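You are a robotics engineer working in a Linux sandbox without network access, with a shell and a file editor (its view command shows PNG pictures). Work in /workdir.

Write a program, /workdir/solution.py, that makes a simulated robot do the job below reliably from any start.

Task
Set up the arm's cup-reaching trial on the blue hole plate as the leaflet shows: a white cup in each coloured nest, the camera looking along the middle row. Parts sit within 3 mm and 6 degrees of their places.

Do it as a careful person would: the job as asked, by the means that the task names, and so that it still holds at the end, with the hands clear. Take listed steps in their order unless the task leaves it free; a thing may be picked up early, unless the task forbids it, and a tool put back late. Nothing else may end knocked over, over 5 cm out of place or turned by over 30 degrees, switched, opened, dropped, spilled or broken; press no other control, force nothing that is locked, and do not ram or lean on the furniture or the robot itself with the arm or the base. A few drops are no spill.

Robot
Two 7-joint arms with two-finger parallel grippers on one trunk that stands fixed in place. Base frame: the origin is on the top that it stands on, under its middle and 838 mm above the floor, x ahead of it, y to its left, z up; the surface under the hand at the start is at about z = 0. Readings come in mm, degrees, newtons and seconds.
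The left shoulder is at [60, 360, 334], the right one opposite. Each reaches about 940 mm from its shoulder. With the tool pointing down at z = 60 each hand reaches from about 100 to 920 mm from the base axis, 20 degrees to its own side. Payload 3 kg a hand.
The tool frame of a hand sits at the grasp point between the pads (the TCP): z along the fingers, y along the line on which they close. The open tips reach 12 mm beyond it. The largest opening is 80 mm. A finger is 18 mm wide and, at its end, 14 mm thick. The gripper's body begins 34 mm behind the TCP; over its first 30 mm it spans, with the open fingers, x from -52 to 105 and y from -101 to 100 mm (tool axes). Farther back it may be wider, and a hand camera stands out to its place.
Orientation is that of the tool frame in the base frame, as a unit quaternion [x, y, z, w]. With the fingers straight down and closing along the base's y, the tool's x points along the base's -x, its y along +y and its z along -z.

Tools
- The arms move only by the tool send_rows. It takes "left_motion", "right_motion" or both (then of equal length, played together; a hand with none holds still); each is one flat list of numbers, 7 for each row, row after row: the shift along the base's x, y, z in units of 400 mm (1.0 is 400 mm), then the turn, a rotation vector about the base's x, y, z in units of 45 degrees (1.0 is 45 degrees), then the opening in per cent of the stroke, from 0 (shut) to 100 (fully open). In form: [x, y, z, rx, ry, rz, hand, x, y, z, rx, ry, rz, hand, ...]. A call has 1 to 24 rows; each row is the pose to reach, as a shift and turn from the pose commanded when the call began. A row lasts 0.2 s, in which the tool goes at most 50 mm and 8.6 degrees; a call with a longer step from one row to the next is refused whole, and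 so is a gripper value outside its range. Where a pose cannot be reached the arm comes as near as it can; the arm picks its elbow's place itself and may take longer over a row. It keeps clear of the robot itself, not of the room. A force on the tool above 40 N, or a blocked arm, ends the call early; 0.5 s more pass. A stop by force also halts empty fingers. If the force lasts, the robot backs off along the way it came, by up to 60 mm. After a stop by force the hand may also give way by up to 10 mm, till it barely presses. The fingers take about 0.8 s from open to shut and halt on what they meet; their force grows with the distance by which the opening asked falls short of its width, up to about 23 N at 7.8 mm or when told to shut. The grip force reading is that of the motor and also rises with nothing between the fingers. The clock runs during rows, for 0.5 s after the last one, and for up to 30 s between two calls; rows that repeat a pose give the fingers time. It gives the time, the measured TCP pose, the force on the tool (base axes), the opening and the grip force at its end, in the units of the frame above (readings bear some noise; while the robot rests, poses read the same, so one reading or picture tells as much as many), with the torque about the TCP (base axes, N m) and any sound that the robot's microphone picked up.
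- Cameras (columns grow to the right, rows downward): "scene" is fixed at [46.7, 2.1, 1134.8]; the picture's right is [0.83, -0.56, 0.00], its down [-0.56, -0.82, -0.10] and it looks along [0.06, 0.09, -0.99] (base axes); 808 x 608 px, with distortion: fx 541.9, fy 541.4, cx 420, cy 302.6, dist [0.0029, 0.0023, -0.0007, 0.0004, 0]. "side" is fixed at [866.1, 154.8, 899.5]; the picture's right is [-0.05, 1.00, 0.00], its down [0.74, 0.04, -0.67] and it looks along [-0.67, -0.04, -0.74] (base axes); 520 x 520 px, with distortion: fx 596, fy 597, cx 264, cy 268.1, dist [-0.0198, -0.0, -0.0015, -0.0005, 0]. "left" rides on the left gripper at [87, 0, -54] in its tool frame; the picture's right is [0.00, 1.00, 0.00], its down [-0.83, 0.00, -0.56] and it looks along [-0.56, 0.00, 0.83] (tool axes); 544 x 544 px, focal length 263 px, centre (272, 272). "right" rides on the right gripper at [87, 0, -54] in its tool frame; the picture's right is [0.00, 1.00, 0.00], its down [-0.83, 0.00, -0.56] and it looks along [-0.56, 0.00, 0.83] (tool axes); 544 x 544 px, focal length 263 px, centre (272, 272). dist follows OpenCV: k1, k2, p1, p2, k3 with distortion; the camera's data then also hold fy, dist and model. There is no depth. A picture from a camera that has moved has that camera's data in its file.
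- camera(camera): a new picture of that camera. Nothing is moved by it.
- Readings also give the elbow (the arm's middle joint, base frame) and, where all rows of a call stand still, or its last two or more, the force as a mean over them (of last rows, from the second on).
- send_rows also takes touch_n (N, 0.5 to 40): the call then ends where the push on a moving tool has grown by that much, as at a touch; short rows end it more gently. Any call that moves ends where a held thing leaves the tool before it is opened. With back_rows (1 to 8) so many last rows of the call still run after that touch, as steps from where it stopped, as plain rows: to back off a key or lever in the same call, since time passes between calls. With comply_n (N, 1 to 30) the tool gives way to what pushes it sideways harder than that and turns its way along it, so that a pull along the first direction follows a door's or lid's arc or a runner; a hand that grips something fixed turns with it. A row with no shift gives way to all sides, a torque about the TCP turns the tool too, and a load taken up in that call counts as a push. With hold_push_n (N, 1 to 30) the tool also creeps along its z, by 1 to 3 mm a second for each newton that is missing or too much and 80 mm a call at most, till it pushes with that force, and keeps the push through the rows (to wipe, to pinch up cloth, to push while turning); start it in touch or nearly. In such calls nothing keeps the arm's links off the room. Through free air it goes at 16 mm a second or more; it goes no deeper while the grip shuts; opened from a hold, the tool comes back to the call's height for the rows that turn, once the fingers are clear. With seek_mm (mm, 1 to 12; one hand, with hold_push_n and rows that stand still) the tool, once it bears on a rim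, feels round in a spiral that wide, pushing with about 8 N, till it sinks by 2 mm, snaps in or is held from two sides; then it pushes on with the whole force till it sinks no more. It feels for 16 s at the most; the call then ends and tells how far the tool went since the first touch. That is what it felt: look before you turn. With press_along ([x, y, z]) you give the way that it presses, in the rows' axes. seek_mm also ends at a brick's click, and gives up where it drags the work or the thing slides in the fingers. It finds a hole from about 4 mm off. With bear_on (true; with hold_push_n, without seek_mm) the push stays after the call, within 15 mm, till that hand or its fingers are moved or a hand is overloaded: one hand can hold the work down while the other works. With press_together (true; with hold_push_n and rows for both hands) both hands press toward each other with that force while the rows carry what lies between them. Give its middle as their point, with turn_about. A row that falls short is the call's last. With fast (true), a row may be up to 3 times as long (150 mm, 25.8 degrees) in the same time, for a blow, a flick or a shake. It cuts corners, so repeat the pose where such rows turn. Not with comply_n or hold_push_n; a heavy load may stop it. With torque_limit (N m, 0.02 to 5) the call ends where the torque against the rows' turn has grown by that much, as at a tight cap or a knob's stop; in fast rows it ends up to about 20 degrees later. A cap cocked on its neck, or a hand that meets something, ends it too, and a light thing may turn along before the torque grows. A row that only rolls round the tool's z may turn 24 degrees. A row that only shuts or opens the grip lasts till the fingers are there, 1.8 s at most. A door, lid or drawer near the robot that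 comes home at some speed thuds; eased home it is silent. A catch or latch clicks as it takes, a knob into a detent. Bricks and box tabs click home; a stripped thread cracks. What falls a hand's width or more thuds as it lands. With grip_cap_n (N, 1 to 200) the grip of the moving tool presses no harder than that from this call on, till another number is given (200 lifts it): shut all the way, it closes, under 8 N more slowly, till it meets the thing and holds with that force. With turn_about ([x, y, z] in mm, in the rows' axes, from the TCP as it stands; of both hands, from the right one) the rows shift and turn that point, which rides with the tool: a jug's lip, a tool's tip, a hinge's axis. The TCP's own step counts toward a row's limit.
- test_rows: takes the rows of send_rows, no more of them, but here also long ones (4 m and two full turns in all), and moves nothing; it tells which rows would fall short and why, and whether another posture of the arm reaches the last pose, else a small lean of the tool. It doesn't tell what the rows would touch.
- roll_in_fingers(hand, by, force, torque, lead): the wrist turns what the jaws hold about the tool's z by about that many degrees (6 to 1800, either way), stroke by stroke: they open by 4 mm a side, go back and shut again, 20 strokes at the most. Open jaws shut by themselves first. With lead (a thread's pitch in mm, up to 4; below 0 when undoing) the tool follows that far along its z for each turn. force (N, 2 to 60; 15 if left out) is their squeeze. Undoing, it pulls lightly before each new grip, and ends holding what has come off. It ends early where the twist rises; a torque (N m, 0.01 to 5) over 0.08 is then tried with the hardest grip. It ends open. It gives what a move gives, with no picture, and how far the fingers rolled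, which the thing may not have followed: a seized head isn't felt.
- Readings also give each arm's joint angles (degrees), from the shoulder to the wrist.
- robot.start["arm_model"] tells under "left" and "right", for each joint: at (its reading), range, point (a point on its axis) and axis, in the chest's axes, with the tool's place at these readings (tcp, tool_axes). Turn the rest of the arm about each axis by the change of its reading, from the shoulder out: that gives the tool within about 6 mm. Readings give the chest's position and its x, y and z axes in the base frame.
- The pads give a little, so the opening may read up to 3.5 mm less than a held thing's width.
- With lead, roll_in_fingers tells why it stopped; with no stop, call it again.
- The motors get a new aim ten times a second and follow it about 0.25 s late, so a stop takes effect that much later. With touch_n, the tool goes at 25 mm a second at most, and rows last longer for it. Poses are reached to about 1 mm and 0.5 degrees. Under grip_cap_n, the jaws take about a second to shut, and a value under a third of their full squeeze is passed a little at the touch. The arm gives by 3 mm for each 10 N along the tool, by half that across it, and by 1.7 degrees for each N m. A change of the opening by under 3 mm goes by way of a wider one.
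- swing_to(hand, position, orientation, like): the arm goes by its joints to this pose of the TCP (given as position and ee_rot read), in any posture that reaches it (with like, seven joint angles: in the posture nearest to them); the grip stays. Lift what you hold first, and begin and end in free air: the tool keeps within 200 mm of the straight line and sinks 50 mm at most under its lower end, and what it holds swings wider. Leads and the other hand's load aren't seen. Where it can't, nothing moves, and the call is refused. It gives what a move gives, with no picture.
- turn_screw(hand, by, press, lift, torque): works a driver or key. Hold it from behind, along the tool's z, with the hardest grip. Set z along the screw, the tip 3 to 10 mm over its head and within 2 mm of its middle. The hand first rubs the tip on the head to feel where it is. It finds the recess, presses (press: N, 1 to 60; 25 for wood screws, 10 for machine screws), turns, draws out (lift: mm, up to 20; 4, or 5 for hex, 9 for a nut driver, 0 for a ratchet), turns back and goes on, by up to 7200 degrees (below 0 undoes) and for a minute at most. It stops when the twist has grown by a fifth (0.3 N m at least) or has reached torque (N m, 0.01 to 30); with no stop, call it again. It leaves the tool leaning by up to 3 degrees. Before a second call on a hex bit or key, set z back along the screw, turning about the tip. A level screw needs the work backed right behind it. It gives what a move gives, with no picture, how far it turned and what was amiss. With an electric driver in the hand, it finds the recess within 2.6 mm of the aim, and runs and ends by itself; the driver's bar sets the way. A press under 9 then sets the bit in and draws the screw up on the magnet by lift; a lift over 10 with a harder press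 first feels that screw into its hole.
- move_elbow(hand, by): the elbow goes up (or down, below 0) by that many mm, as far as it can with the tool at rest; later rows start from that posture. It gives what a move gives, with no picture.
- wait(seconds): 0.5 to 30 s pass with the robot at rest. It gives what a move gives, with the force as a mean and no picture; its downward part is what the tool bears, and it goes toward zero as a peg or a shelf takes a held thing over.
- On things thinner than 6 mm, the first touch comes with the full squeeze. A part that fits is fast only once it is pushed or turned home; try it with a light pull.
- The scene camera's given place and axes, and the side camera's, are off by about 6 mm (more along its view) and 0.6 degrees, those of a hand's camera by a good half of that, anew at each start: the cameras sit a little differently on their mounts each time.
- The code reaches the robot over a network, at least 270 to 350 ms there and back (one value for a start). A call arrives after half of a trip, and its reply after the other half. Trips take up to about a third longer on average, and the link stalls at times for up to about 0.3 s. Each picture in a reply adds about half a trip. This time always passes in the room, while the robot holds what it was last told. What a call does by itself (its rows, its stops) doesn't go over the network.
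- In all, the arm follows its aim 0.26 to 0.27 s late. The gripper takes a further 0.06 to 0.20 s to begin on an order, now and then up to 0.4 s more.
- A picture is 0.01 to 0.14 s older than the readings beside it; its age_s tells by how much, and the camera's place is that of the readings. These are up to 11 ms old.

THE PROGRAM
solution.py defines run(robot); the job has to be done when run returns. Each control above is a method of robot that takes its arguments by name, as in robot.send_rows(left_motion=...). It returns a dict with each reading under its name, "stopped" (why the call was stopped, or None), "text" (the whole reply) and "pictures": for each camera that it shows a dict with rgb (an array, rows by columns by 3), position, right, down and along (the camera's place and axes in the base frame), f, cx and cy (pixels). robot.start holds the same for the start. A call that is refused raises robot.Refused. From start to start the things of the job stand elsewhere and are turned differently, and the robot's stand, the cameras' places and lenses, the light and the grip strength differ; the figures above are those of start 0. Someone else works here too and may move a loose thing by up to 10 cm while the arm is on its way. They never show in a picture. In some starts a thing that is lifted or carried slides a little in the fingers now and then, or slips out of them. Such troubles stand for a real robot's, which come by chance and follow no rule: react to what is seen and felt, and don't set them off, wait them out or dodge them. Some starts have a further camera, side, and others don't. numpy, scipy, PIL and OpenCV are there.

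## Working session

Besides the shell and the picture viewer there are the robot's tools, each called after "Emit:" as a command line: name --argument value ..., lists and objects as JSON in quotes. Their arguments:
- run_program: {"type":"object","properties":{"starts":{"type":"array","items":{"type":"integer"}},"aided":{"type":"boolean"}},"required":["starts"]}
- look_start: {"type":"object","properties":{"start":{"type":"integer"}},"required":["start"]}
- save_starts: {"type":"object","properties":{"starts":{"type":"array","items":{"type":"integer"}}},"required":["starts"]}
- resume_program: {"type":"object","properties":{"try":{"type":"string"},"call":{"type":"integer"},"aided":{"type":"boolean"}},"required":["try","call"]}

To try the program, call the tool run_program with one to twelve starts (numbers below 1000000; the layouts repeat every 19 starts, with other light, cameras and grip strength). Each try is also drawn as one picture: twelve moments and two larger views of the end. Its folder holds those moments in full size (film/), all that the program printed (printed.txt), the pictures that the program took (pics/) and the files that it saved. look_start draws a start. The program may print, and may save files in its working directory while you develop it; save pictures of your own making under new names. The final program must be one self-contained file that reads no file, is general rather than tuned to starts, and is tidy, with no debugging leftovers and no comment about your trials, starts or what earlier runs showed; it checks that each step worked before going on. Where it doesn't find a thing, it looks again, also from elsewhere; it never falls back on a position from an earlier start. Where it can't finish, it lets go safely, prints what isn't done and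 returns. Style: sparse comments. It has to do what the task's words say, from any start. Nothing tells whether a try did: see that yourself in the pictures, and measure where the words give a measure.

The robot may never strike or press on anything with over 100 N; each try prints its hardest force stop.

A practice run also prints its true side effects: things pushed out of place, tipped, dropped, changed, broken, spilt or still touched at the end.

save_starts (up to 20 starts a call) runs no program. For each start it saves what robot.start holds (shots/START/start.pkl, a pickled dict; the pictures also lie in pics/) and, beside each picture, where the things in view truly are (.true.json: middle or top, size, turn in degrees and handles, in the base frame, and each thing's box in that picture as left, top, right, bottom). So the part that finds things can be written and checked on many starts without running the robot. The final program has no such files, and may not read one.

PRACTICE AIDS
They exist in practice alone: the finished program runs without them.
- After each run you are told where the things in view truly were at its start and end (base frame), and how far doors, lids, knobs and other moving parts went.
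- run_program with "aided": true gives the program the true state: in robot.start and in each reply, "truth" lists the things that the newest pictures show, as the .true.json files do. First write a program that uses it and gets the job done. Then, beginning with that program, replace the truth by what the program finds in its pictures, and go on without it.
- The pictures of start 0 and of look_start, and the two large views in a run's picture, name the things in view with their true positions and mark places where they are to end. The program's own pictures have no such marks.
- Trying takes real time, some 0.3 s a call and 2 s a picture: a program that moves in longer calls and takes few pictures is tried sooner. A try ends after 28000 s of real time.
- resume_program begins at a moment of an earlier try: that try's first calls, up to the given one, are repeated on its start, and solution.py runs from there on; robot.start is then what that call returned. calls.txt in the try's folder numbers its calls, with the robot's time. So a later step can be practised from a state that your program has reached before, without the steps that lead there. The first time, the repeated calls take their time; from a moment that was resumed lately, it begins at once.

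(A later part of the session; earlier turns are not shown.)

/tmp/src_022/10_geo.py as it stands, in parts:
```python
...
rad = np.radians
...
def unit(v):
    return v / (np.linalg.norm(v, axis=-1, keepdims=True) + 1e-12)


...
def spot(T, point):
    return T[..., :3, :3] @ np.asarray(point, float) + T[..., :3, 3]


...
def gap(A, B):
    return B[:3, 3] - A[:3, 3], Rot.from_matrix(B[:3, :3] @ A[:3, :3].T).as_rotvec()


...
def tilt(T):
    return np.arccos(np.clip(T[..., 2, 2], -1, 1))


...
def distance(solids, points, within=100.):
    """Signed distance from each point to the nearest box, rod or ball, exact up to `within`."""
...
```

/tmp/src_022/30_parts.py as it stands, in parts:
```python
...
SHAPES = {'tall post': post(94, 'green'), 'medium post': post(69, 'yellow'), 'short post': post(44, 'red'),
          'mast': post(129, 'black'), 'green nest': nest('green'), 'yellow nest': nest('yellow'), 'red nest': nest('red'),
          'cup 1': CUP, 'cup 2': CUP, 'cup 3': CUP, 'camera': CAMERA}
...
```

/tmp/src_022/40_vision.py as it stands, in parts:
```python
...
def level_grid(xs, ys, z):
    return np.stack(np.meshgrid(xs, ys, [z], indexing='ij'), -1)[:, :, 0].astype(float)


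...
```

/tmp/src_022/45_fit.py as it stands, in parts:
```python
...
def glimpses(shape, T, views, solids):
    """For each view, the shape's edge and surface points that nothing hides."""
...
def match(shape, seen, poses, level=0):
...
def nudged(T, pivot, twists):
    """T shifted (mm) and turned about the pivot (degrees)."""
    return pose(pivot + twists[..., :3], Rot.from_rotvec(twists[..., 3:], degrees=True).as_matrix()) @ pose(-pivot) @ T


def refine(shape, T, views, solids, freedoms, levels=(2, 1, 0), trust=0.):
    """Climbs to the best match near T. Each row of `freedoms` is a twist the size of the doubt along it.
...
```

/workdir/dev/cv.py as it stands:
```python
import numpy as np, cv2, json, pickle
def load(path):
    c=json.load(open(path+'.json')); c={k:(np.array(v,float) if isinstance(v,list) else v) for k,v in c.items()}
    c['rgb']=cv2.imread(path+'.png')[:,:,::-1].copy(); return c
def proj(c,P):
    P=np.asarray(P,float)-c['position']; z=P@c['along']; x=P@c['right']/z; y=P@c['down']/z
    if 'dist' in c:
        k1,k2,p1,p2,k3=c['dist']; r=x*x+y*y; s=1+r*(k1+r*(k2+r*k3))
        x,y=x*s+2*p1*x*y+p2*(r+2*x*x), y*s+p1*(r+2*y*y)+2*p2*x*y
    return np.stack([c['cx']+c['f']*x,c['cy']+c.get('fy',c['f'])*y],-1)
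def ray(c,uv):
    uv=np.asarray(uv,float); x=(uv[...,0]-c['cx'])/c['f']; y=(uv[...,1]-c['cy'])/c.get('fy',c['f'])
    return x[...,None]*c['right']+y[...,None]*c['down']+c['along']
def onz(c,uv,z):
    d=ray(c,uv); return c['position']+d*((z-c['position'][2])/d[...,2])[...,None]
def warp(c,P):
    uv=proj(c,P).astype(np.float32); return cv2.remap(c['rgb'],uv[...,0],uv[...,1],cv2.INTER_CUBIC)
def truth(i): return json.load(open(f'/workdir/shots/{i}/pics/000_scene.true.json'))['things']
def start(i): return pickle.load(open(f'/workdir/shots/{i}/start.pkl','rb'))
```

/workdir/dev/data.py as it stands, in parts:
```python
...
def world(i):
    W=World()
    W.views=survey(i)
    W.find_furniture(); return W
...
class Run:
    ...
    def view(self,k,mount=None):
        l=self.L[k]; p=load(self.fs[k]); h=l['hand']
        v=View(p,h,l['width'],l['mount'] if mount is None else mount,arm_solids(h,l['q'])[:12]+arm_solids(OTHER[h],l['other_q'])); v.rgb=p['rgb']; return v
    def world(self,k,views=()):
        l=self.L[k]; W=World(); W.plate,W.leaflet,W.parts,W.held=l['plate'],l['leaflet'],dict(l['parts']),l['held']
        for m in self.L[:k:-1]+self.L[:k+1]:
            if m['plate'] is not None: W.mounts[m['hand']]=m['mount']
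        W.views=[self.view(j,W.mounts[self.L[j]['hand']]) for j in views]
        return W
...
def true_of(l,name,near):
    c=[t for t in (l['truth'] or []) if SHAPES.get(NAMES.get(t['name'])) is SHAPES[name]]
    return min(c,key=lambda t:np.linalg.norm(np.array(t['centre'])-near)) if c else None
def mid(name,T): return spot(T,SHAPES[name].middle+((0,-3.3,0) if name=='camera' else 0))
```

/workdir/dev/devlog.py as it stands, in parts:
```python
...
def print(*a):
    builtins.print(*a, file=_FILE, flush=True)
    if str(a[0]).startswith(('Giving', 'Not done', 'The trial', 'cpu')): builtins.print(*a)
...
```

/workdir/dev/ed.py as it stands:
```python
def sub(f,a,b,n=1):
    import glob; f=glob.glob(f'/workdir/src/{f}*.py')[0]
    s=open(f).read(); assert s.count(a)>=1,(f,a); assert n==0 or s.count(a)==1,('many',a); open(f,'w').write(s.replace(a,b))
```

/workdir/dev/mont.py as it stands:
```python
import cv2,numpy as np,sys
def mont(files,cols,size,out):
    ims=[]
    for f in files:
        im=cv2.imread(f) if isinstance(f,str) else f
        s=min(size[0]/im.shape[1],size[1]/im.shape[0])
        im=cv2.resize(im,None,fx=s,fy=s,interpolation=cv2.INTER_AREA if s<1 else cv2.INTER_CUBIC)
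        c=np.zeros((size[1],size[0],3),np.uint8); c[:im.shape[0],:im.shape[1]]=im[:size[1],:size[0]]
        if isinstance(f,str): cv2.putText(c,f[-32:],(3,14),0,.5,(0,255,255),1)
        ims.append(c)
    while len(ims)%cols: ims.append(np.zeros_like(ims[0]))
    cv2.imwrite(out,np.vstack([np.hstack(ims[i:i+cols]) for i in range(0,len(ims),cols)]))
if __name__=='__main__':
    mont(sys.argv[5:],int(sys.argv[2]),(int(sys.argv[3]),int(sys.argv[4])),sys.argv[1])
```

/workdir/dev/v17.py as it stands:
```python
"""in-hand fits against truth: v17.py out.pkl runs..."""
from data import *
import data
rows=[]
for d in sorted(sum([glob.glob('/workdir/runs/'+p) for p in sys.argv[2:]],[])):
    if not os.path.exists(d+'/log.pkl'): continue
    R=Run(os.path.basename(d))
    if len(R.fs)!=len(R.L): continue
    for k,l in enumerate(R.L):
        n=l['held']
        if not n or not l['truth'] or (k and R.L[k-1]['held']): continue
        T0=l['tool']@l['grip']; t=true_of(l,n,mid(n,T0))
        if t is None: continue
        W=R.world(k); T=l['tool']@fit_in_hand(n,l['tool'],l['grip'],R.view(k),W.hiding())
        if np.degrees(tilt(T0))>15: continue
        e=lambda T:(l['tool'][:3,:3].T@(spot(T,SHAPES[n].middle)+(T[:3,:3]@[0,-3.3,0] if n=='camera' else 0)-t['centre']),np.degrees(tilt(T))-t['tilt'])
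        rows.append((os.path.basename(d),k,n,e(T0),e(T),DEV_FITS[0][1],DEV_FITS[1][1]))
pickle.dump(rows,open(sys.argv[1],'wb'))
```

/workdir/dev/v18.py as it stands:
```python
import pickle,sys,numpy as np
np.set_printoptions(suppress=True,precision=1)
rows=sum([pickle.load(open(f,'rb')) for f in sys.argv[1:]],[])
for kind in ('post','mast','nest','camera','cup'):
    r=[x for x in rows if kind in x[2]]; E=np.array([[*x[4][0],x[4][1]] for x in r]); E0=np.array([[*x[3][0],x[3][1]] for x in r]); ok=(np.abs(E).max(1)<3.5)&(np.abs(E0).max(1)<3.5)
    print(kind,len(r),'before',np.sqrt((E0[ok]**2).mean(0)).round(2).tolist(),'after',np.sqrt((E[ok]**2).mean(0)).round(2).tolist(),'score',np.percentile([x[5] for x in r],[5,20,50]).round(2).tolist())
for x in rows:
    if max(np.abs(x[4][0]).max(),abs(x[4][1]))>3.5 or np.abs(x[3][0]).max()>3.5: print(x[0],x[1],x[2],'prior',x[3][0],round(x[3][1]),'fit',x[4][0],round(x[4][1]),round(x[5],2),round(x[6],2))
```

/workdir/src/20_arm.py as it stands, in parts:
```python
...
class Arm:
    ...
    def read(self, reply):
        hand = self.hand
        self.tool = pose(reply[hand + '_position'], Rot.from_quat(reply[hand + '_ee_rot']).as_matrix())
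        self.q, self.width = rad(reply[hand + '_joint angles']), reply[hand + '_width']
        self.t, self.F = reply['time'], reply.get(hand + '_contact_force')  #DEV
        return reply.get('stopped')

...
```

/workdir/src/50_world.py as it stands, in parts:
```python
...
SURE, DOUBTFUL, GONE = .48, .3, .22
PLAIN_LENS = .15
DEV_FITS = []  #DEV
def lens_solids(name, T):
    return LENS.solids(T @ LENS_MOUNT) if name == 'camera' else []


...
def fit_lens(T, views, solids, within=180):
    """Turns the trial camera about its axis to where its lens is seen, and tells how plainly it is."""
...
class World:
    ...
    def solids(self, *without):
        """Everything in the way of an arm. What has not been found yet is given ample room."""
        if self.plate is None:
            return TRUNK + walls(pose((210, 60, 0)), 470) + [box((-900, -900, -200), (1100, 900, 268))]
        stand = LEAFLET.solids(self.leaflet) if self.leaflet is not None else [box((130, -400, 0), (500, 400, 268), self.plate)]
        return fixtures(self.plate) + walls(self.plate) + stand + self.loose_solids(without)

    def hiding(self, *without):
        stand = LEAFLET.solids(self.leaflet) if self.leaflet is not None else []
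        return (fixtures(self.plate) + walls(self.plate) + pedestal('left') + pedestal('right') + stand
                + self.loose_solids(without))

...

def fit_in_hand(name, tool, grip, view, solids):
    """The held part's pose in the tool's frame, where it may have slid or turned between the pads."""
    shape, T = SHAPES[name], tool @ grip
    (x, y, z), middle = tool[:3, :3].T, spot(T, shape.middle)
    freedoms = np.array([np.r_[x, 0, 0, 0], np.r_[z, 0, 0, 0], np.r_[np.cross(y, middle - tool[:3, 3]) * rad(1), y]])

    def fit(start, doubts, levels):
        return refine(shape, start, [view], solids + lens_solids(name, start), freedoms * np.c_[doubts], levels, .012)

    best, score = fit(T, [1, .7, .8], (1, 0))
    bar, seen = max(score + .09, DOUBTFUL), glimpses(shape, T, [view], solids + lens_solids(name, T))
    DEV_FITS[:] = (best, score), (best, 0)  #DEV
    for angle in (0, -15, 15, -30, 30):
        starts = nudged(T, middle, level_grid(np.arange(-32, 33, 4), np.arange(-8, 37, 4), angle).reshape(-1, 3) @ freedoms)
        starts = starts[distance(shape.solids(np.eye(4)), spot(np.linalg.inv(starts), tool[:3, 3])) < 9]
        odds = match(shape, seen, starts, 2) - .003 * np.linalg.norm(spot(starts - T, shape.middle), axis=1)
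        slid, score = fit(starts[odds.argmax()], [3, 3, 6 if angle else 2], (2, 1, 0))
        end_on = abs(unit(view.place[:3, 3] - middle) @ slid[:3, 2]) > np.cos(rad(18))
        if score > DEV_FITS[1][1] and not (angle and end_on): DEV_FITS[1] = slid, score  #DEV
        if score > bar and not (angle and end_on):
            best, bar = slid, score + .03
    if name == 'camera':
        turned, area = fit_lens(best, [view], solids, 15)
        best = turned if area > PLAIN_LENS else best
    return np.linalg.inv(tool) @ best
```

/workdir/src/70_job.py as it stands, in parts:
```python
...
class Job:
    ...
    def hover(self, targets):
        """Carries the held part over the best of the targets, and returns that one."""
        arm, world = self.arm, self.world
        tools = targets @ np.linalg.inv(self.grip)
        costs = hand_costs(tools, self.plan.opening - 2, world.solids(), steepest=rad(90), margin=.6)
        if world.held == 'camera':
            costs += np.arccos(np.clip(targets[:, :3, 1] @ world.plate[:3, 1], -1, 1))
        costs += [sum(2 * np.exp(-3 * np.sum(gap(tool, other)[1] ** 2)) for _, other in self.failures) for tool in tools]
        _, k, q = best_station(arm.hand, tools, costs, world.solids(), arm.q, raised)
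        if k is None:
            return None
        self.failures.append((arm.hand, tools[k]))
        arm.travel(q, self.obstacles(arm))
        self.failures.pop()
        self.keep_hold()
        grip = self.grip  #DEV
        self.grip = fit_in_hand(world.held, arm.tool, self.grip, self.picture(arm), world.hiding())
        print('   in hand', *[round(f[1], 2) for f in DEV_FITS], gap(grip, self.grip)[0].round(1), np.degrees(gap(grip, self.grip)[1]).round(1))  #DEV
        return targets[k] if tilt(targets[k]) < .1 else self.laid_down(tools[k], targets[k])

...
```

```bash
cd /workdir; cat src/40_vision.py; cat src/20_arm.py
```

```text
# ---------------------------------------------------------------- pictures

def ramp(value, low, high):
    return np.clip((value - low) / (high - low), 0, 1).astype(np.float32)


def blur(image, sigma):
    return cv2.GaussianBlur(image, (0, 0), sigma)


def paint_maps(rgb):
    """How much each pixel looks like each paint, after balancing the picture on its grey areas."""
    rgb = blur(rgb.astype(np.float32), .7) + 6
    upper = rgb[:340:4, ::4].reshape(-1, 3)
    grey = np.median(upper[upper.max(1) < 1.4 * upper.min(1)], 0)
    r, g, b = np.log(rgb / grey).transpose(2, 0, 1)
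    light, tint = np.maximum(np.maximum(r, g), b), np.maximum(np.maximum(r, g), b) - np.minimum(np.minimum(r, g), b)
    plain = ramp(tint, .4, .22)
    return {'red': ramp(r - g, .3, .55) * ramp(g - b, .45, .25),
            'yellow': ramp(g - b, .25, .55) * ramp(r - g, -.05, .05),
            'green': ramp(g - r, .12, .35) * ramp(g - b, -.05, .08),
            'blue': ramp(b - r, .25, .45) * ramp(b - g, .03, .12),
            'black': ramp(light, -.45, -.8) * ramp(tint, .6, .4),
            'white': plain * ramp(light, -.95, -.55)}


def edge_fields(rgb):
    """Edge strength and doubled direction, evened out so that faint edges count too; sharp and blurred."""
    light = blur((rgb.astype(np.float32) / 255) ** 2.2, .7)
    scale = 32 * (blur(light, 3.) + .004) ** .7
    gx, gy = (cv2.Scharr(light, cv2.CV_32F, *order) / scale for order in ((1, 0), (0, 1)))
    field = np.dstack([(gx * gx - gy * gy).mean(2), 2 * (gx * gy).mean(2)])
    strength = np.linalg.norm(field, axis=2) ** .5
    floor = .025 + 2 * np.median(strength[:340])
    level = blur(cv2.dilate(strength, np.ones((3, 3))), 1.)
    sharp = field / ((strength + 1e-6) * np.hypot(level, floor))[..., None]
    return [sharp, 1.6 * blur(sharp, 1.5), 2.6 * blur(sharp, 3.)]


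def project(points, place, optics):
    (focal, cx, cy), place = optics, place.astype(points.dtype)
    x, y, z = place[:3, :3].T @ (points.reshape(-1, 3).T - place[:3, 3:])
    scale = focal / np.maximum(z, 1)
    return np.stack([cx + x * scale, cy + y * scale], -1).reshape(points.shape[:-1] + (2,))


class View:
    def __init__(self, picture, hand, width, mount, robot_solids):
        self.hand, self.robot_solids = hand, robot_solids
        self.given = pose(picture['position'], np.array([picture[k] for k in ('right', 'down', 'along')]).T)
        self.place = self.given @ mount
        self.optics = float(picture['f']), float(picture['cx']) - .5, float(picture['cy']) - .5
        rgb = np.asarray(picture['rgb'], np.uint8)
        mask = self.beside_hand(width, mount, rgb.shape[:2])
        self.blueness, self.open = rgb[..., 2].copy(), np.uint8(255 * mask)
        self.paints = {paint: np.uint8(255 * image * mask) for paint, image in paint_maps(rgb).items()}
        self.edges = [np.int16(np.dstack([field, mask]) * mask[..., None] * 4096) for field in edge_fields(rgb)]

    def beside_hand(self, width, mount, shape):
        mask = np.ones(shape, np.float32)
        pieces = [(piece + (0, width / 2, 0)) * (1, side, 1) for piece in FINGER_OUTLINES for side in (1, -1)]
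        for corners in pieces + [PALM_OUTLINE]:
            hull = cv2.convexHull(project(corners, HAND_CAMERA @ mount, self.optics).round().astype(np.int32))
            cv2.fillConvexPoly(mask, hull, 0)
        mask[[0, 1, -1]] = mask[:, [0, 1, -2, -1]] = 0
        return mask

    def weight(self, point):
        return min(1, (330 / np.linalg.norm(self.place[:3, 3] - point)) ** 2)

    def project(self, points):
        return project(points, self.place, self.optics)

    def sample(self, image, points):
        return self.pixels(image, self.project(points))

    @staticmethod
    def pixels(image, uv):
        count = uv.size // 2
        flat = np.zeros((count // 512 + 1, 512, 2), np.float32)
        flat.reshape(-1, 2)[:count] = np.clip(uv.reshape(-1, 2), -9, 9999)
        values = cv2.remap(image, flat, None, cv2.INTER_LINEAR).reshape((-1,) + image.shape[2:])
        return values[:count].reshape(uv.shape[:-1] + image.shape[2:]) / np.float32(255 if image.dtype == np.uint8 else 4096)


def seen_share(views, paint, points):
    """The share of the views that show this paint at each point."""
    return (sum(view.sample(view.paints[paint], points) for view in views)
            / (sum(view.sample(view.open, points) for view in views) + .3))


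def level_grid(xs, ys, z):
    return np.stack(np.meshgrid(xs, ys, [z], indexing='ij'), -1)[:, :, 0].astype(float)


# ---------------------------------------------------------------- the plate, and the cameras' mounts

def rough_plate(views):
    grid = level_grid(np.arange(0, 700, 3), np.arange(-500, 500, 3), DECK)
    count, labels, stats, _ = cv2.connectedComponentsWithStats(np.uint8(seen_share(views, 'blue', grid) > .5))
    if count < 2 or stats[1:, 4].max() * 9 < 20000:
        return None
    centre, size, angle = cv2.minAreaRect(np.float32(grid[labels == 1 + stats[1:, 4].argmax()][:, :2]))
    options = [pose((*centre, 0), turn(2, rad(angle + 90 * (size[0] > size[1]) + half))) for half in (0, 180)]
    stripe = level_grid(np.arange(-90, -60, 2), np.arange(-130, 130, 10), DECK)
    return max(options, key=lambda T: seen_share(views, 'yellow', carry(T, stripe)).sum()) @ pose((-4, 0, 0))


def spot_holes(view, plate):
    """The plate's open holes, each as its place on the plate and its pixel."""
    found, steps = [], np.arange(-18, 18.1, .5)
    patch = level_grid(steps, steps, 0)
    for hole in HOLES.values():
        points = carry(plate, patch + hole)
        sight = view.place[:3, 3] - spot(plate, hole)
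        if view.sample(view.open, points).min() < 1 or sight[2] < .55 * np.linalg.norm(sight):
            continue
        blueness, blue = view.sample(view.blueness, points), view.sample(view.paints['blue'], points) > .5
        if blue.mean() < .6:
            continue
        count, labels = cv2.connectedComponents(np.uint8(blueness < .7 * np.median(blueness[blue])))
        for label in range(1, count):
            blob = patch[labels == label]
            centre = blob.mean(0)
            reach = np.linalg.norm(patch - centre, axis=2)
            if (60 < len(blob) / 4 < 165 and reach[labels == label].max() < 1.22 * np.sqrt(len(blob) / 4 / np.pi)
                    and blue[(reach > 9) & (reach < 11)].mean() > .8):
                found.append([*hole, *view.project(spot(plate, hole + centre))])
    return np.array(found)


def fit_mounts(sightings, plate):
    """Fits the plate's pose and both cameras' mounts to all the holes seen so far."""
    def unpack(x):
        mounts = {hand: pose(m[:3], Rot.from_rotvec(m[3:] / 600).as_matrix()) for hand, m in zip(SIDE, x[3:].reshape(2, 6))}
        return pose((*(plate[:2, 3] + x[:2]), 0), turn(2, x[2] / 200) @ plate[:3, :3]), mounts

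    def misses(x):
        T, mounts = unpack(x)
        out = [(project(carry(T, holes[:, :3]), given @ mounts[hand], optics) - holes[:, 3:]).ravel()
               for hand, given, optics, holes in sightings]
        return np.concatenate(out + [.01 * x[:3], .08 * x[3:]])

    return unpack(least_squares(misses, np.zeros(15), loss='soft_l1', f_scale=.3).x)


# ---------------------------------------------------------------- moving an arm

TRANSIT_MARGIN, ARMS_APART = 18., 21.
NO_LOAD = np.zeros((0, 4))


class Trouble(Exception):
    """A move did not go as planned; the caller looks again and tries anew."""


class Refusal(Trouble):
    """A move was turned down or had no clear way; nothing was touched."""


def nearest(centres, radii, others, other_radii):
    apart = np.linalg.norm(centres[..., :, None, :] - others[..., None, :, :], axis=-1)
    return (apart - radii[:, None] - other_radii).min((-1, -2))


def ball_room(solids, tools, balls, within=100.):
    return (distance(solids, carry(tools, balls[:, :3]), within) - balls[:, 3]).min(-1)


def arm_room(hand, q, solids):
    """Above zero where the arm keeps its margins to the room, to the robot's body and to its joints' ends."""
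    links = frames(hand, q)
    centres, palm = arm_centres(hand, links), carry(links[7], PALM[:, :3])
    return np.min([
        (distance(solids, centres[..., FREE_ARM, :]) - ARM_RADII[FREE_ARM]).min(-1) - 10,
        (distance(pedestal(hand), centres[..., FOREARM, :]) - ARM_RADII[FOREARM]).min(-1) - 35,
        ball_room(pedestal(hand), links[7], PALM) - 45,
        ball_room(TRUNK, links[7], PALM) - 10,
        nearest(palm, PALM[:, 3], centres[..., UPPER_ARM, :], ARM_RADII[UPPER_ARM]) - 50,
        nearest(centres[..., WRIST, :], ARM_RADII[WRIST], centres[..., UPPER_ARM, :], ARM_RADII[UPPER_ARM]) - 22,
        10 * (np.degrees(limit_room(q)) - 2)], 0)


def arm_solids(hand, q, margin=0.):
    links = frames(hand, q)
    solids = ([ball(r, c) for r, c in zip(ARM_RADII, arm_centres(hand, links))] + pedestal(hand)
              + [box((-52, -101, -160), (30, 101, -34), links[7]), box((30, -20, -100), (115, 20, -45), links[7]),
                 box((-10, -65, -34), (10, 65, 12), links[7])])
    return [(T, half + margin) for T, half in solids]


def awkwardness(q):
    cramped = np.clip(1 - np.minimum(q - LOW, HIGH - q) / rad([25, 15, 25, 8, 25, 15, 25]), 0, None)
    return 6 * (cramped ** 2).sum(-1) + .4 * (q[..., [2, 4]] ** 2).sum(-1)


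def swing_time(a, b):
    return np.abs(a - b).max(-1) / rad(45) + .2 * np.abs(a - b).sum(-1)


def joint_line(a, b):
    return np.linspace(a, b, 6 + int(np.abs(a - b).sum() / rad(4)))


class Arm:
    def __init__(self, robot, hand):
        self.robot, self.hand = robot, hand
        self.read(robot.start)
        self.aim, self.opening = self.tool, self.width
        self.load, self.refused = NO_LOAD, []
        self.rng = np.random.default_rng(0)

    def read(self, reply):
        hand = self.hand
        self.tool = pose(reply[hand + '_position'], Rot.from_quat(reply[hand + '_ee_rot']).as_matrix())
        self.q, self.width = rad(reply[hand + '_joint angles']), reply[hand + '_width']
        self.t, self.F = reply['time'], reply.get(hand + '_contact_force')  #DEV
        return reply.get('stopped')

    def call(self, control, aim, **arguments):
        try:
            stopped = self.read(control(**arguments))
        except self.robot.Refused as refusal:
            print('REFUSED', np.degrees(self.q).round(), np.round(arguments.get('like', 0)), refusal)  #DEV
            raise Refusal(f'the {self.hand} arm refused a move: {refusal}')
        arrived = not stopped and np.linalg.norm(gap(self.tool, aim)[0]) < 7
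        self.aim = aim if arrived else self.tool
        print(f"  {self.t:.0f}s {self.hand} {'swing' if 'like' in arguments else 'rows'} {' '.join(k[:5] for k in arguments if 'motion' not in k and k not in ('hand', 'position', 'orientation', 'like'))} at {self.tool[:3, 3].round(1)} off {gap(aim, self.tool)[0].round(1)} {np.degrees(np.linalg.norm(gap(aim, self.tool)[1])):.1f} w {self.width} F {self.F} {stopped and stopped[:60] or ''}")  #DEV
        return arrived

    def send(self, T, shares, **options):
        shift, twist = gap(self.aim, T)
        rows = np.c_[np.outer(shares, shift / 400), np.outer(shares, twist / rad(45)),
                     np.full(len(shares), np.clip(self.opening / .8, 0, 100))]
        return self.call(self.robot.send_rows, T, **{self.hand + '_motion': rows.ravel().tolist()}, **options)

    def slide(self, T, step=22., **options):
        """Moves the tool straight to T and tells whether it got there."""
        shift, twist = gap(self.aim, T)
        count = int(np.clip(np.ceil(max(np.linalg.norm(shift) / step, np.linalg.norm(twist) / rad(5))), 1, 24))
        share = np.arange(1, count + 1) / count
        return self.send(T, share if 'touch_n' in options else share ** 2 * (3 - 2 * share), **options)

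    def settle(self, T, within):
        """Takes out what is left of the aiming error, in small steps."""
        for _ in range(3):
            shift = gap(self.tool, T)[0]
            if np.linalg.norm(shift) < within or not self.send(pose(shift) @ self.aim, [1], touch_n=4):
                break

    def stay(self, rows, **options):
        return self.send(self.aim, np.ones(rows), **options)

    def set_fingers(self, opening, **options):
        self.opening = opening
        self.stay(1, **options)

    def swing(self, goal):
        """Goes along the joint line, in pieces that keep near the straight way."""
        start = self.q
        line = joint_line(start, goal)
        tools = frames(self.hand, line)[7]
        way = tools[:, :3, 3]
        astray = np.linalg.norm(way - np.linspace(way[0], way[-1], len(way)), axis=1).max()
        if astray > 150 or way[:, 2].min() < min(way[0, 2], way[-1, 2]) - 30:
            self.swing((start + goal) / 2)
            return self.swing(goal)
        T = tools[-1]
        if not self.call(self.robot.swing_to, T, hand=self.hand, position=T[:3, 3].tolist(),
                         orientation=Rot.from_matrix(T[:3, :3]).as_quat().tolist(), like=np.degrees(goal).tolist()):
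            raise Trouble(f'the {self.hand} arm was stopped on its way')
        if np.abs(self.q - goal).max() > rad(25):
            raise Trouble(f'the {self.hand} arm took another posture')

    def via_postures(self, goal):
        ends = [self.q, goal]
        vias = [follow(self.hand, q[None], raised(frames(self.hand, q)[7], np.arange(25., 301, 25)))[0, [0, 1, 3, 6, 11]]
                for q in ends]
        mixes = self.rng.uniform(-.1, 1.1, (70, 1)) + self.rng.normal(0, .2, (70, 7))
        high = [np.vstack([q, via])[limit_room(np.vstack([q, via])) > 0][-1] for q, via in zip(ends, vias)]
        spread = high[0] + mixes * (high[1] - high[0]) + self.rng.normal(0, .2, (70, 7))
        return np.vstack(vias + [(vias[0] + vias[1]) / 2, spread])

    def route(self, goal, solids):
        """The quickest chain of clear joint lines to the goal posture; empty if there is none."""
        balls = np.vstack([hand_balls(max(self.width, self.opening)), self.load])
        vias = self.via_postures(goal)
        nodes = np.vstack([self.q, goal, vias[arm_room(self.hand, vias, solids) > 0]])
        tools = frames(self.hand, nodes)[7]
        rooms, bends = ball_room(solids, tools, balls), np.minimum(arm_room(self.hand, nodes, solids), 0)

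        def clear(i, j):
            if any(np.abs(nodes[[i, j]] - ends).max() < .25 for ends in self.refused):
                return False
            line = joint_line(nodes[i], nodes[j])
            way = frames(self.hand, line)[7]
            need = [rooms[k] - 1 + .1 * np.linalg.norm(way[:, :3, 3] - tools[k, :3, 3], axis=1) for k in (0, 1)]
            return ((ball_room(solids, way, balls) > np.minimum(np.minimum(*need), TRANSIT_MARGIN)).all()
                    and arm_room(self.hand, line, solids).min() > min(bends[i], bends[j]) - 3)

        reached, queue = {}, [(0., 0., 0, 0)]
        while queue and 1 not in reached:
            _, cost, i, parent = heapq.heappop(queue)
            if i in reached or (i and not clear(parent, i)):
                continue
            reached[i] = reached.get(parent, []) + [nodes[i]]
            for j in range(1, len(nodes)):
                if j not in reached and (j == 1 or rooms[j] > min(rooms[:2].min(), TRANSIT_MARGIN)):
                    total = cost + 1.5 + swing_time(nodes[i], nodes[j]) + np.linalg.norm(gap(tools[i], tools[j])[0]) / 200
                    heapq.heappush(queue, (total + swing_time(nodes[j], goal), total, j, i))
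        return reached.get(1, [])[1:]

    def travel(self, goal, solids):
        for _ in range(5):
            for q in self.route(goal, solids):
                try:
                    self.swing(q)
                except Refusal:
                    self.refused.append((self.q, q))
                    break
                if np.array_equal(q, goal):
                    return
        raise Refusal(f'no clear way for the {self.hand} arm')

    def best_posture(self, T, solids):
        Q = postures(self.hand, T)
        Q = Q[arm_room(self.hand, Q, solids) > 0] if len(Q) else Q
        return Q[np.argmin(awkwardness(Q) + swing_time(Q, self.q))] if len(Q) else None
```

```bash
cd /workdir/dev; export OMP_NUM_THREADS=1 OPENBLAS_NUM_THREADS=1
cat > v19.py <<'E'
"""in-hand candidates against truth: v19.py out.pkl runs..."""
from data import *
def cands(name, tool, grip, view, solids):
    shape, T = SHAPES[name], tool @ grip
    (x, y, z), middle = tool[:3, :3].T, spot(T, shape.middle)
    freedoms = np.array([np.r_[x, 0, 0, 0], np.r_[z, 0, 0, 0], np.r_[np.cross(y, middle - tool[:3, 3]) * rad(1), y], np.r_[y,0,0,0]])
    def fit(start, doubts, levels):
        return refine(shape, start, [view], solids + lens_solids(name, start), freedoms * np.c_[doubts], levels, .012)
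    out=[(None,False,*fit(T, [1, .7, .8, 1.2], (1, 0)))]
    seen = glimpses(shape, T, [view], solids + lens_solids(name, T))
    for angle in (0, -15, 15, -30, 30):
        starts = nudged(T, middle, level_grid(np.arange(-32, 33, 4), np.arange(-8, 37, 4), angle).reshape(-1, 3) @ freedoms[:3])
        starts = starts[distance(shape.solids(np.eye(4)), spot(np.linalg.inv(starts), tool[:3, 3])) < 9]
        odds = match(shape, seen, starts, 2) - .003 * np.linalg.norm(spot(starts - T, shape.middle), axis=1)
        slid, score = fit(starts[odds.argmax()], [3, 3, 6 if angle else 2, 1.2], (2, 1, 0))
        end_on = abs(unit(view.place[:3, 3] - middle) @ slid[:3, 2]) > np.cos(rad(18))
        out.append((angle,end_on,slid,score))
    return out
rows=[]
for d in sorted(sum([glob.glob('/workdir/runs/'+p) for p in sys.argv[2:]],[])):
    if not os.path.exists(d+'/log.pkl'): continue
    R=Run(os.path.basename(d))
    if len(R.fs)!=len(R.L): continue
    for k,l in enumerate(R.L):
        n=l['held']
        if not n or not l['truth'] or (k and R.L[k-1]['held']): continue
        T0=l['tool']@l['grip']; t=true_of(l,n,mid(n,T0))
        if t is None: continue
        if np.degrees(tilt(T0))>15: continue
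        W=R.world(k); C=cands(n,l['tool'],l['grip'],R.view(k),W.hiding())
        e=lambda T:np.r_[l['tool'][:3,:3].T@(spot(T,SHAPES[n].middle)+(T[:3,:3]@[0,-3.3,0] if n=='camera' else 0)-t['centre']),np.degrees(tilt(T))-t['tilt']]
        mv=lambda T:np.r_[l['tool'][:3,:3].T@spot(T-T0,SHAPES[n].middle),np.degrees(np.linalg.norm(gap(T0,T)[1]))]
        rows.append((os.path.basename(d),k,n,e(T0),[(a,eo,e(T),mv(T),s) for a,eo,T,s in C],np.degrees(np.pi-tilt(l['tool']))))
pickle.dump(rows,open(sys.argv[1],'wb'))
E
time (python3 v19.py /tmp/a1.pkl '01[5-8]_*' '02[01]_*' & python3 v19.py /tmp/b1.pkl '02[2-5]_*'; wait)
```

```text
real	1m50.743s
user	2m45.152s
sys	0m14.219s
```

```bash
cd /workdir/dev; cat > v20.py <<'E'
import pickle,sys,numpy as np
np.set_printoptions(suppress=True,precision=1,linewidth=200)
rows=sum([pickle.load(open(f,'rb')) for f in sys.argv[1:]],[])
for kind in ('post','mast','nest','camera','cup'):
    r=[x for x in rows if kind in x[2]]; E=np.array([x[4][0][2] for x in r]); E0=np.array([x[3] for x in r]); ok=(np.abs(E).max(1)<3.5)&(np.abs(E0).max(1)<3.5)
    f=lambda e:np.sqrt((e[ok]**2).mean(0)).round(2).tolist()
    print(kind,len(r),'before',f(E0),'after',f(E),'half',f((E+E0)/2),'score',np.percentile([x[4][0][4] for x in r],[1,5,20,50]).round(2).tolist())
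for x in rows:
    s0=x[4][0][4]; best=max(x[4][1:],key=lambda c:c[4])
    if np.abs(x[3]).max()>2.2 or best[4]>s0+.04 and np.abs(best[3]).max()>2.5:
        print(x[0],x[1],x[2],round(x[5]),'prior',x[3],'nom',x[4][0][2],round(s0,2))
        for c in x[4][1:]:
            if c[4]>s0+.02 and c[4]>best[4]-.06: print('       ',c[0],c[1],'err',c[2],'move',c[3],round(c[4],2))
E
python3 v20.py /tmp/a1.pkl /tmp/b1.pkl
```

```text
post 149 before [0.66, 0.41, 0.46, 0.48] after [0.7, 0.38, 0.49, 0.49] half [0.61, 0.34, 0.41, 0.47] score [0.18, 0.44, 0.52, 0.58]
mast 42 before [0.57, 0.45, 0.57, 0.4] after [0.9, 0.51, 0.61, 0.42] half [0.61, 0.43, 0.56, 0.4] score [0.43, 0.56, 0.6, 0.67]
nest 139 before [0.79, 0.36, 0.49, 0.87] after [1.02, 0.48, 0.59, 0.79] half [0.82, 0.36, 0.46, 0.79] score [0.44, 0.49, 0.52, 0.56]
camera 64 before [0.56, 0.44, 0.59, 0.8] after [0.57, 0.56, 0.37, 0.73] half [0.49, 0.45, 0.41, 0.75] score [0.31, 0.35, 0.4, 0.46]
cup 120 before [0.68, 0.43, 0.56, 0.24] after [0.89, 0.48, 0.47, 0.46] half [0.71, 0.38, 0.48, 0.33] score [0.25, 0.37, 0.41, 0.47]
015_start0 32 short post 60 prior [ 2.5  0.3 -2.2  0.1] nom [ 3.1 -0.1 -1.   0.2] 0.29
        15 True err [ 2.2  0.3  4.5 11.3] move [-0.4 -0.   6.8 11.3] 0.49
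015_start0 58 short post 60 prior [-1.1 -0.5  0.4  0.2] nom [-1.   0.   0.7  0.2] 0.44
        15 True err [ 1.6 -0.   4.3 12.1] move [ 2.8  0.5  3.9 12.2] 0.54
015_start3 22 yellow nest 60 prior [ 0.4  0.1  0.3 -1.9] nom [-0.7 -0.7  0.6 -1.6] 0.5
        0 True err [-1.4 -0.4  0.8 -0.5] move [-1.8 -0.5  0.5  1.6] 0.54
        15 True err [ 0.4 -0.4  2.6 11.7] move [ 0.1 -0.5  2.3 13.6] 0.55
015_start7 16 short post 0 prior [0.4 0.6 0.3 0.3] nom [-0.7  0.4  0.6  0.5] 0.53
        0 False err [-2.2  0.3  2.3  1.1] move [-2.6 -0.3  2.   1.1] 0.57
016_start0 45 yellow nest 10 prior [-0.   0.7 -0.5 -3.7] nom [ 0.1  1.6  0.1 -3. ] 0.49
        0 False err [-1.7  0.4  0.4 -1.1] move [-1.6 -0.2  0.9  2.9] 0.54
016_start1 10 short post 10 prior [ 0.9  0.6 -0.1  0.2] nom [ 0.3 -0.2  1.   0.3] 0.5
        0 False err [-1.8 -0.2  3.3  2.2] move [-2.7 -0.8  3.3  2.1] 0.54
016_start1 16 medium post 10 prior [  6.4   0.4 -26.7  -0.9] nom [  6.1   0.3 -26.8  -0.8] 0.08
        0 False err [ 0.9  0.1 -0.  -0.2] move [-5.5 -0.3 26.7  0.7] 0.56
016_start5 25 red nest 10 prior [1.3 0.4 0.2 0.2] nom [-0.3  0.7  0.2  0.9] 0.52
        0 False err [-2.3  0.4  1.3  0.4] move [-3.6 -0.   1.1  0.2] 0.57
016_start8 22 red nest 40 prior [ 1.4  0.   0.2 -2.7] nom [ 1.1 -0.5  1.3 -2.3] 0.36
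        0 False err [-2.3 -0.3  3.1 -1.2] move [-3.7 -0.3  2.9  1.7] 0.5
016_start8 28 green nest 30 prior [-1.4 -0.2  0.3 -2.8] nom [-2.  -0.2  0.8 -1.5] 0.52
        0 False err [-1.6 -0.2  0.7 -0.3] move [-0.2  0.   0.4  2.5] 0.58
        15 False err [-1.  -0.2  0.5  0.7] move [ 0.4 -0.   0.2  3.6] 0.56
017_start12 35 yellow nest 30 prior [ 0.1  0.1 -0.7 -3. ] nom [-0.6  0.2  0.3 -2.4] 0.55
        0 False err [-1.1  0.2  0.5 -1.8] move [-1.2  0.2  1.2  1.2] 0.58
017_start13 76 yellow nest 0 prior [-3.  -0.   0.5  0. ] nom [-1.9 -0.1  0.8  0.1] 0.57
017_start15 66 red nest 40 prior [-1.2  0.1 -0.3 -3.6] nom [-1.4 -0.3  0.7 -3.2] 0.54
        0 True err [-1.6 -0.3  0.9 -2.7] move [-0.4 -0.3  1.2  0.9] 0.57
017_start15 75 camera 80 prior [ 0.  -0.8 -0.9 -0.8] nom [-1.7 -1.6  0.5 -0.6] 0.32
        0 False err [-3.6 -1.4  2.1 -0.7] move [-3.6 -0.6  3.   0.1] 0.43
018_start107 28 green nest 30 prior [ 0.   0.4 -0.6 -2.7] nom [-0.7  1.1  0.4 -2.1] 0.5
        0 False err [-2.5  0.9  1.6 -2.3] move [-2.5  0.5  2.2  0.9] 0.56
018_start111 46 camera 60 prior [ 0.8 -0.2 -0.4 -0.9] nom [ 0.8 -0.5 -0.1 -0.8] 0.36
        0 False err [-1.7 -0.6  2.4 -0.9] move [-2.5 -0.4  2.8  0.2] 0.49
020_start18 13 medium post 60 prior [-0.7 -0.2 -0.1  0.1] nom [-1.3 -0.  -0.1  0.1] 0.45
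        15 True err [ 2.  -0.   4.9 10.8] move [ 2.7  0.2  4.9 10.8] 0.54
022_start116 77 mast 50 prior [ 0.4 -0.6  1.   0.3] nom [-1.  -0.2  1.5  0.4] 0.6
        0 False err [-2.6 -0.3  5.3  1.2] move [-3.   0.3  4.3  0.9] 0.64
022_start120 34 tall post 60 prior [ 0.5 -0.4 -1.5 -0.7] nom [ 0.2 -0.7 -0.4  0. ] 0.32
        0 True err [ 1.  -0.7  1.9  1. ] move [ 0.5 -0.3  3.5  1.8] 0.38
        30 True err [ 2.8 -0.2 21.9 19.4] move [ 2.3  0.2 23.5 20.2] 0.43
022_start120 74 short post 40 prior [-0.5 -0.4 -0.1 -1.8] nom [-0.9 -1.1 -0.2 -1.2] 0.46
        0 False err [-0.8 -1.1  0.   0.5] move [-0.3 -0.6  0.1  2.4] 0.49
        15 False err [-0.7 -1.   0.5  4.2] move [-0.2 -0.6  0.7  6.1] 0.51
022_start123 40 medium post 60 prior [-0.2  0.4 -0.5 -0.7] nom [ 0.   0.1  0.6 -0.9] 0.4
        15 True err [ 3.6  0.   8.2 13.3] move [ 3.8 -0.4  8.7 14.1] 0.55
023_start114 16 medium post 40 prior [ 0.4 -0.7 -1.3 -4.8] nom [-0.2 -0.3  0.3 -3.9] 0.49
        0 False err [-0.3 -0.4  0.4 -2.7] move [-0.7  0.3  1.7  2.4] 0.59
        -15 False err [-0.3 -0.4  0.4 -1.5] move [-0.6  0.4  1.6  3.6] 0.57
023_start114 61 cup 3 10 prior [-0.9  0.2 -4.   0.1] nom [ 0.9  0.5 -2.2  0.1] 0.23
        0 False err [-0.9  0.8  0.2  0.6] move [-0.   0.6  4.2  0.7] 0.46
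023_start115 19 short post 0 prior [-0.4  0.1 -0.5  0.2] nom [-0.4 -0.1  0.5  0.1] 0.58
        0 False err [-2.3 -0.1  2.2  1.2] move [-1.9 -0.2  2.7  1.1] 0.62
023_start117 35 camera 0 prior [-1.4 -0.8 -0.  -0.9] nom [-1.1  0.4 -0.1 -1. ] 0.45
        -30 True err [-12.6  -0.1   2.4  39.2] move [-12.    0.7   4.5  40.3] 0.53
023_start117 48 yellow nest 50 prior [ 0.9  1.1 -0.5  0.4] nom [-1.2  1.2  0.6  0.7] 0.45
        0 False err [-2.3  1.3  1.2  0.5] move [-3.2  0.1  1.7  0.3] 0.53
023_start118 19 mast 0 prior [-0.1 -0.   0.7  0.2] nom [-1.3  0.3 -0.   0.2] 0.66
        0 False err [-3.   0.2  1.3  1.5] move [-2.9  0.3  0.6  1.4] 0.7
023_start119 16 short post 0 prior [-0.9  0.5 -0.3  0.1] nom [-1.2 -0.   0.8  0.6] 0.5
        0 False err [-3.4  0.   3.1  1.2] move [-2.5 -0.5  3.4  1.2] 0.56
024_start142 67 short post 60 prior [-0.  -0.3 -0.2  0.3] nom [-0.5 -0.6 -0.2  0.4] 0.42
        -15 True err [-0.5 -0.3 -2.7  6.6] move [-0.5 -0.  -2.5  6.3] 0.46
024_start144 37 medium post 40 prior [ 0.8 -0.4  0.2 -2.8] nom [-0.9 -0.2 -0.  -2.4] 0.43
        0 False err [-2.3 -0.1  1.2 -1.4] move [-3.1  0.3  1.   1.8] 0.48
        -15 False err [-1.6 -0.2 -0.1  1.5] move [-2.4  0.2 -0.3  4.7] 0.51
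024_start145 71 red nest 10 prior [-0.1  0.4  0.1  0.1] nom [-0.8 -0.3  0.5  0.7] 0.52
        30 False err [-13.3   1.3  -8.   33.5] move [-13.2   0.8  -8.1  33.5] 0.63
024_start145 108 camera 60 prior [-0.1 -0.3 -2.  -0.7] nom [-0.8 -0.1 -0.3 -0.1] 0.45
        0 True err [-0.7 -0.2  0.4 -0.2] move [-0.6  0.1  2.4  1. ] 0.54
        15 True err [ 1.8 -0.2  4.  12.3] move [ 1.6  0.1  6.2 13.4] 0.55
025_start139 51 cup 2 0 prior [ 0.  -0.2 -5.   0.1] nom [ 2.1  0.1 -3.8  0.1] 0.22
        0 False err [ 1.1 -0.3 -1.6  1.6] move [ 1.1 -0.1  3.4  1.5] 0.44
        15 False err [  1.8   1.  -11.2  22.7] move [ 1.7  1.2 -6.2 22.8] 0.46
        30 False err [  2.5   1.1 -11.5  22.7] move [ 2.5  1.3 -6.5 22.8] 0.47
025_start159 16 short post 0 prior [0.3 0.7 0.2 0.3] nom [-0.8  0.7  0.7  0.2] 0.52
        0 False err [-2.3  0.8  2.2  1.3] move [-2.6  0.1  2.   1. ] 0.56
025_start161 16 medium post 10 prior [  6.8   0.1 -28.    0.2] nom [  6.3  -0.1 -28.    0.3] 0.07
        0 False err [ 0.2 -0.1  0.9  0.5] move [-6.7 -0.1 28.9  0.3] 0.64
025_start161 28 yellow nest 30 prior [ 0.7  0.  -0.4  0.4] nom [ 1.5  0.2 -0.9  0.3] 0.44
        0 False err [-0.9  0.3  2.4  0.3] move [-1.7  0.3  2.8  0.1] 0.58
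025_start161 34 camera 40 prior [ 0.4 -0.9 -0.2 -3. ] nom [ 0.1 -0.9  0.7 -2.4] 0.32
        0 False err [-0.6 -1.   1.1 -1. ] move [-1.  -0.1  1.4  2. ] 0.37
        -15 False err [-0.9 -1.1  1.1  0.5] move [-1.2 -0.2  1.5  3.5] 0.36
```

```bash
cd /workdir/dev; export OMP_NUM_THREADS=1 OPENBLAS_NUM_THREADS=1
python3 - <<'E'
import re
f='/workdir/src/50_world.py'; s=open(f).read()
i=s.index('def fit_in_hand')
s=s[:i]+'''def fit_in_hand(name, tool, grip, view, solids):
    """The held part's pose in the tool's frame: as it was grasped, unless it has plainly slid or turned."""
    shape, T = SHAPES[name], tool @ grip
    (x, y, z), middle = tool[:3, :3].T, spot(T, shape.middle)
    freedoms = np.array([np.r_[x, 0, 0, 0], np.r_[z, 0, 0, 0],
                         np.r_[np.cross(y, middle - tool[:3, 3]) * rad(1), y], np.r_[y, 0, 0, 0]])

    def fit(start, doubts, levels):
        return refine(shape, start, [view], solids + lens_solids(name, start), freedoms * np.c_[doubts], levels, .012)

    seen_at, score = fit(T, [1, .7, .8, 1.2], (1, 0))
    bar, seen = max(1.55 * score, DOUBTFUL), glimpses(shape, T, [view], solids + lens_solids(name, T))
    DEV_FITS[:] = score, 0  #DEV
    for angle in (0, -15, 15, -30, 30):
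        slides = level_grid(np.arange(-32, 33, 4), np.arange(-8, 37, 4), angle).reshape(-1, 3)
        starts = nudged(T, middle, slides @ freedoms[:3])
        starts = starts[distance(shape.solids(np.eye(4)), spot(np.linalg.inv(starts), tool[:3, 3])) < 9]
        odds = match(shape, seen, starts, 2) - .003 * np.linalg.norm(spot(starts - T, shape.middle), axis=1)
        slid, score = fit(starts[odds.argmax()], [3, 3, 6 if angle else 2, 1.2], (2, 1, 0))
        end_on = abs(unit(view.place[:3, 3] - middle) @ slid[:3, 2]) > np.cos(rad(18))
        if not (angle and end_on): DEV_FITS[1] = max(score, DEV_FITS[1])  #DEV
        if score > bar and not (angle and end_on):
            seen_at, bar, grip = slid, score + .06, np.linalg.inv(tool) @ slid
            grip[1, 3] = 0
    if name == 'camera':
        turned, area = fit_lens(seen_at, [view], solids, 15)
        if area > PLAIN_LENS:
            return grip @ np.linalg.inv(seen_at) @ turned
    return grip
'''
open(f,'w').write(s)
from ed import sub
sub('70',"*[round(f[1], 2) for f in DEV_FITS]","*np.round(DEV_FITS, 2)")
E
sed -i 's/DEV_FITS\[0\]\[1\],DEV_FITS\[1\]\[1\]/*DEV_FITS/' v17.py; grep -n "DEV_FITS" *.py ../src/*.py | grep -v "^v1[79]" | head
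(python3 v17.py /tmp/a2.pkl '01[5-8]_*' '02[01]_*' & python3 v17.py /tmp/b2.pkl '02[2-5]_*'; wait); python3 v18.py /tmp/a2.pkl /tmp/b2.pkl
```

```text
u7.py:8:        W=R.world(k); v=R.view(k,W.mounts[l['hand']]); t0=time.time(); g=fit_in_hand(n,l['tool'],l['grip'],v,W.hiding()); s=DEV_FITS[0][1]; F=[round(float(f[1]),2) for f in DEV_FITS]; P,T=l['tool']@l['grip'],l['tool']@g; t=true_of(l,n,mid(n,T))
../src/50_world.py:7:DEV_FITS = []  #DEV
../src/50_world.py:242:    DEV_FITS[:] = score, 0  #DEV
../src/50_world.py:250:        if not (angle and end_on): DEV_FITS[1] = max(score, DEV_FITS[1])  #DEV
../src/70_job.py:206:        print('   in hand', *np.round(DEV_FITS, 2), gap(grip, self.grip)[0].round(1), np.degrees(gap(grip, self.grip)[1]).round(1))  #DEV
post 149 before [0.66, 0.41, 0.46, 0.48] after [0.66, 0.41, 0.46, 0.48] score [0.44, 0.52, 0.58]
mast 42 before [0.57, 0.45, 0.57, 0.4] after [0.57, 0.45, 0.57, 0.4] score [0.56, 0.6, 0.67]
nest 139 before [0.79, 0.36, 0.49, 0.87] after [0.79, 0.36, 0.49, 0.87] score [0.49, 0.52, 0.56]
camera 64 before [0.56, 0.44, 0.59, 0.8] after [0.56, 0.45, 0.6, 0.8] score [0.35, 0.4, 0.46]
cup 120 before [0.68, 0.43, 0.56, 0.24] after [0.68, 0.43, 0.55, 0.24] score [0.37, 0.41, 0.47]
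016_start0 45 yellow nest prior [-0.   0.7 -0.5] -4 fit [-0.   0.7 -0.5] -4 0.49 0.54
016_start1 16 medium post prior [  6.4   0.4 -26.7] -1 fit [ 0.9  0.4 -0. ] 0 0.08 0.56
017_start15 66 red nest prior [-1.2  0.1 -0.3] -4 fit [-1.2  0.1 -0.3] -4 0.54 0.57
023_start114 16 medium post prior [ 0.4 -0.7 -1.3] -5 fit [ 0.4 -0.7 -1.3] -5 0.49 0.59
023_start114 61 cup 3 prior [-0.9  0.2 -4. ] 0 fit [-0.9  0.2  0.2] 1 0.23 0.46
025_start139 51 cup 2 prior [ 0.  -0.2 -5. ] 0 fit [ 1.1 -0.2 -1.6] 2 0.22 0.47
025_start161 16 medium post prior [  6.8   0.1 -28. ] 0 fit [0.2 0.1 0.9] 0 0.07 0.64
```

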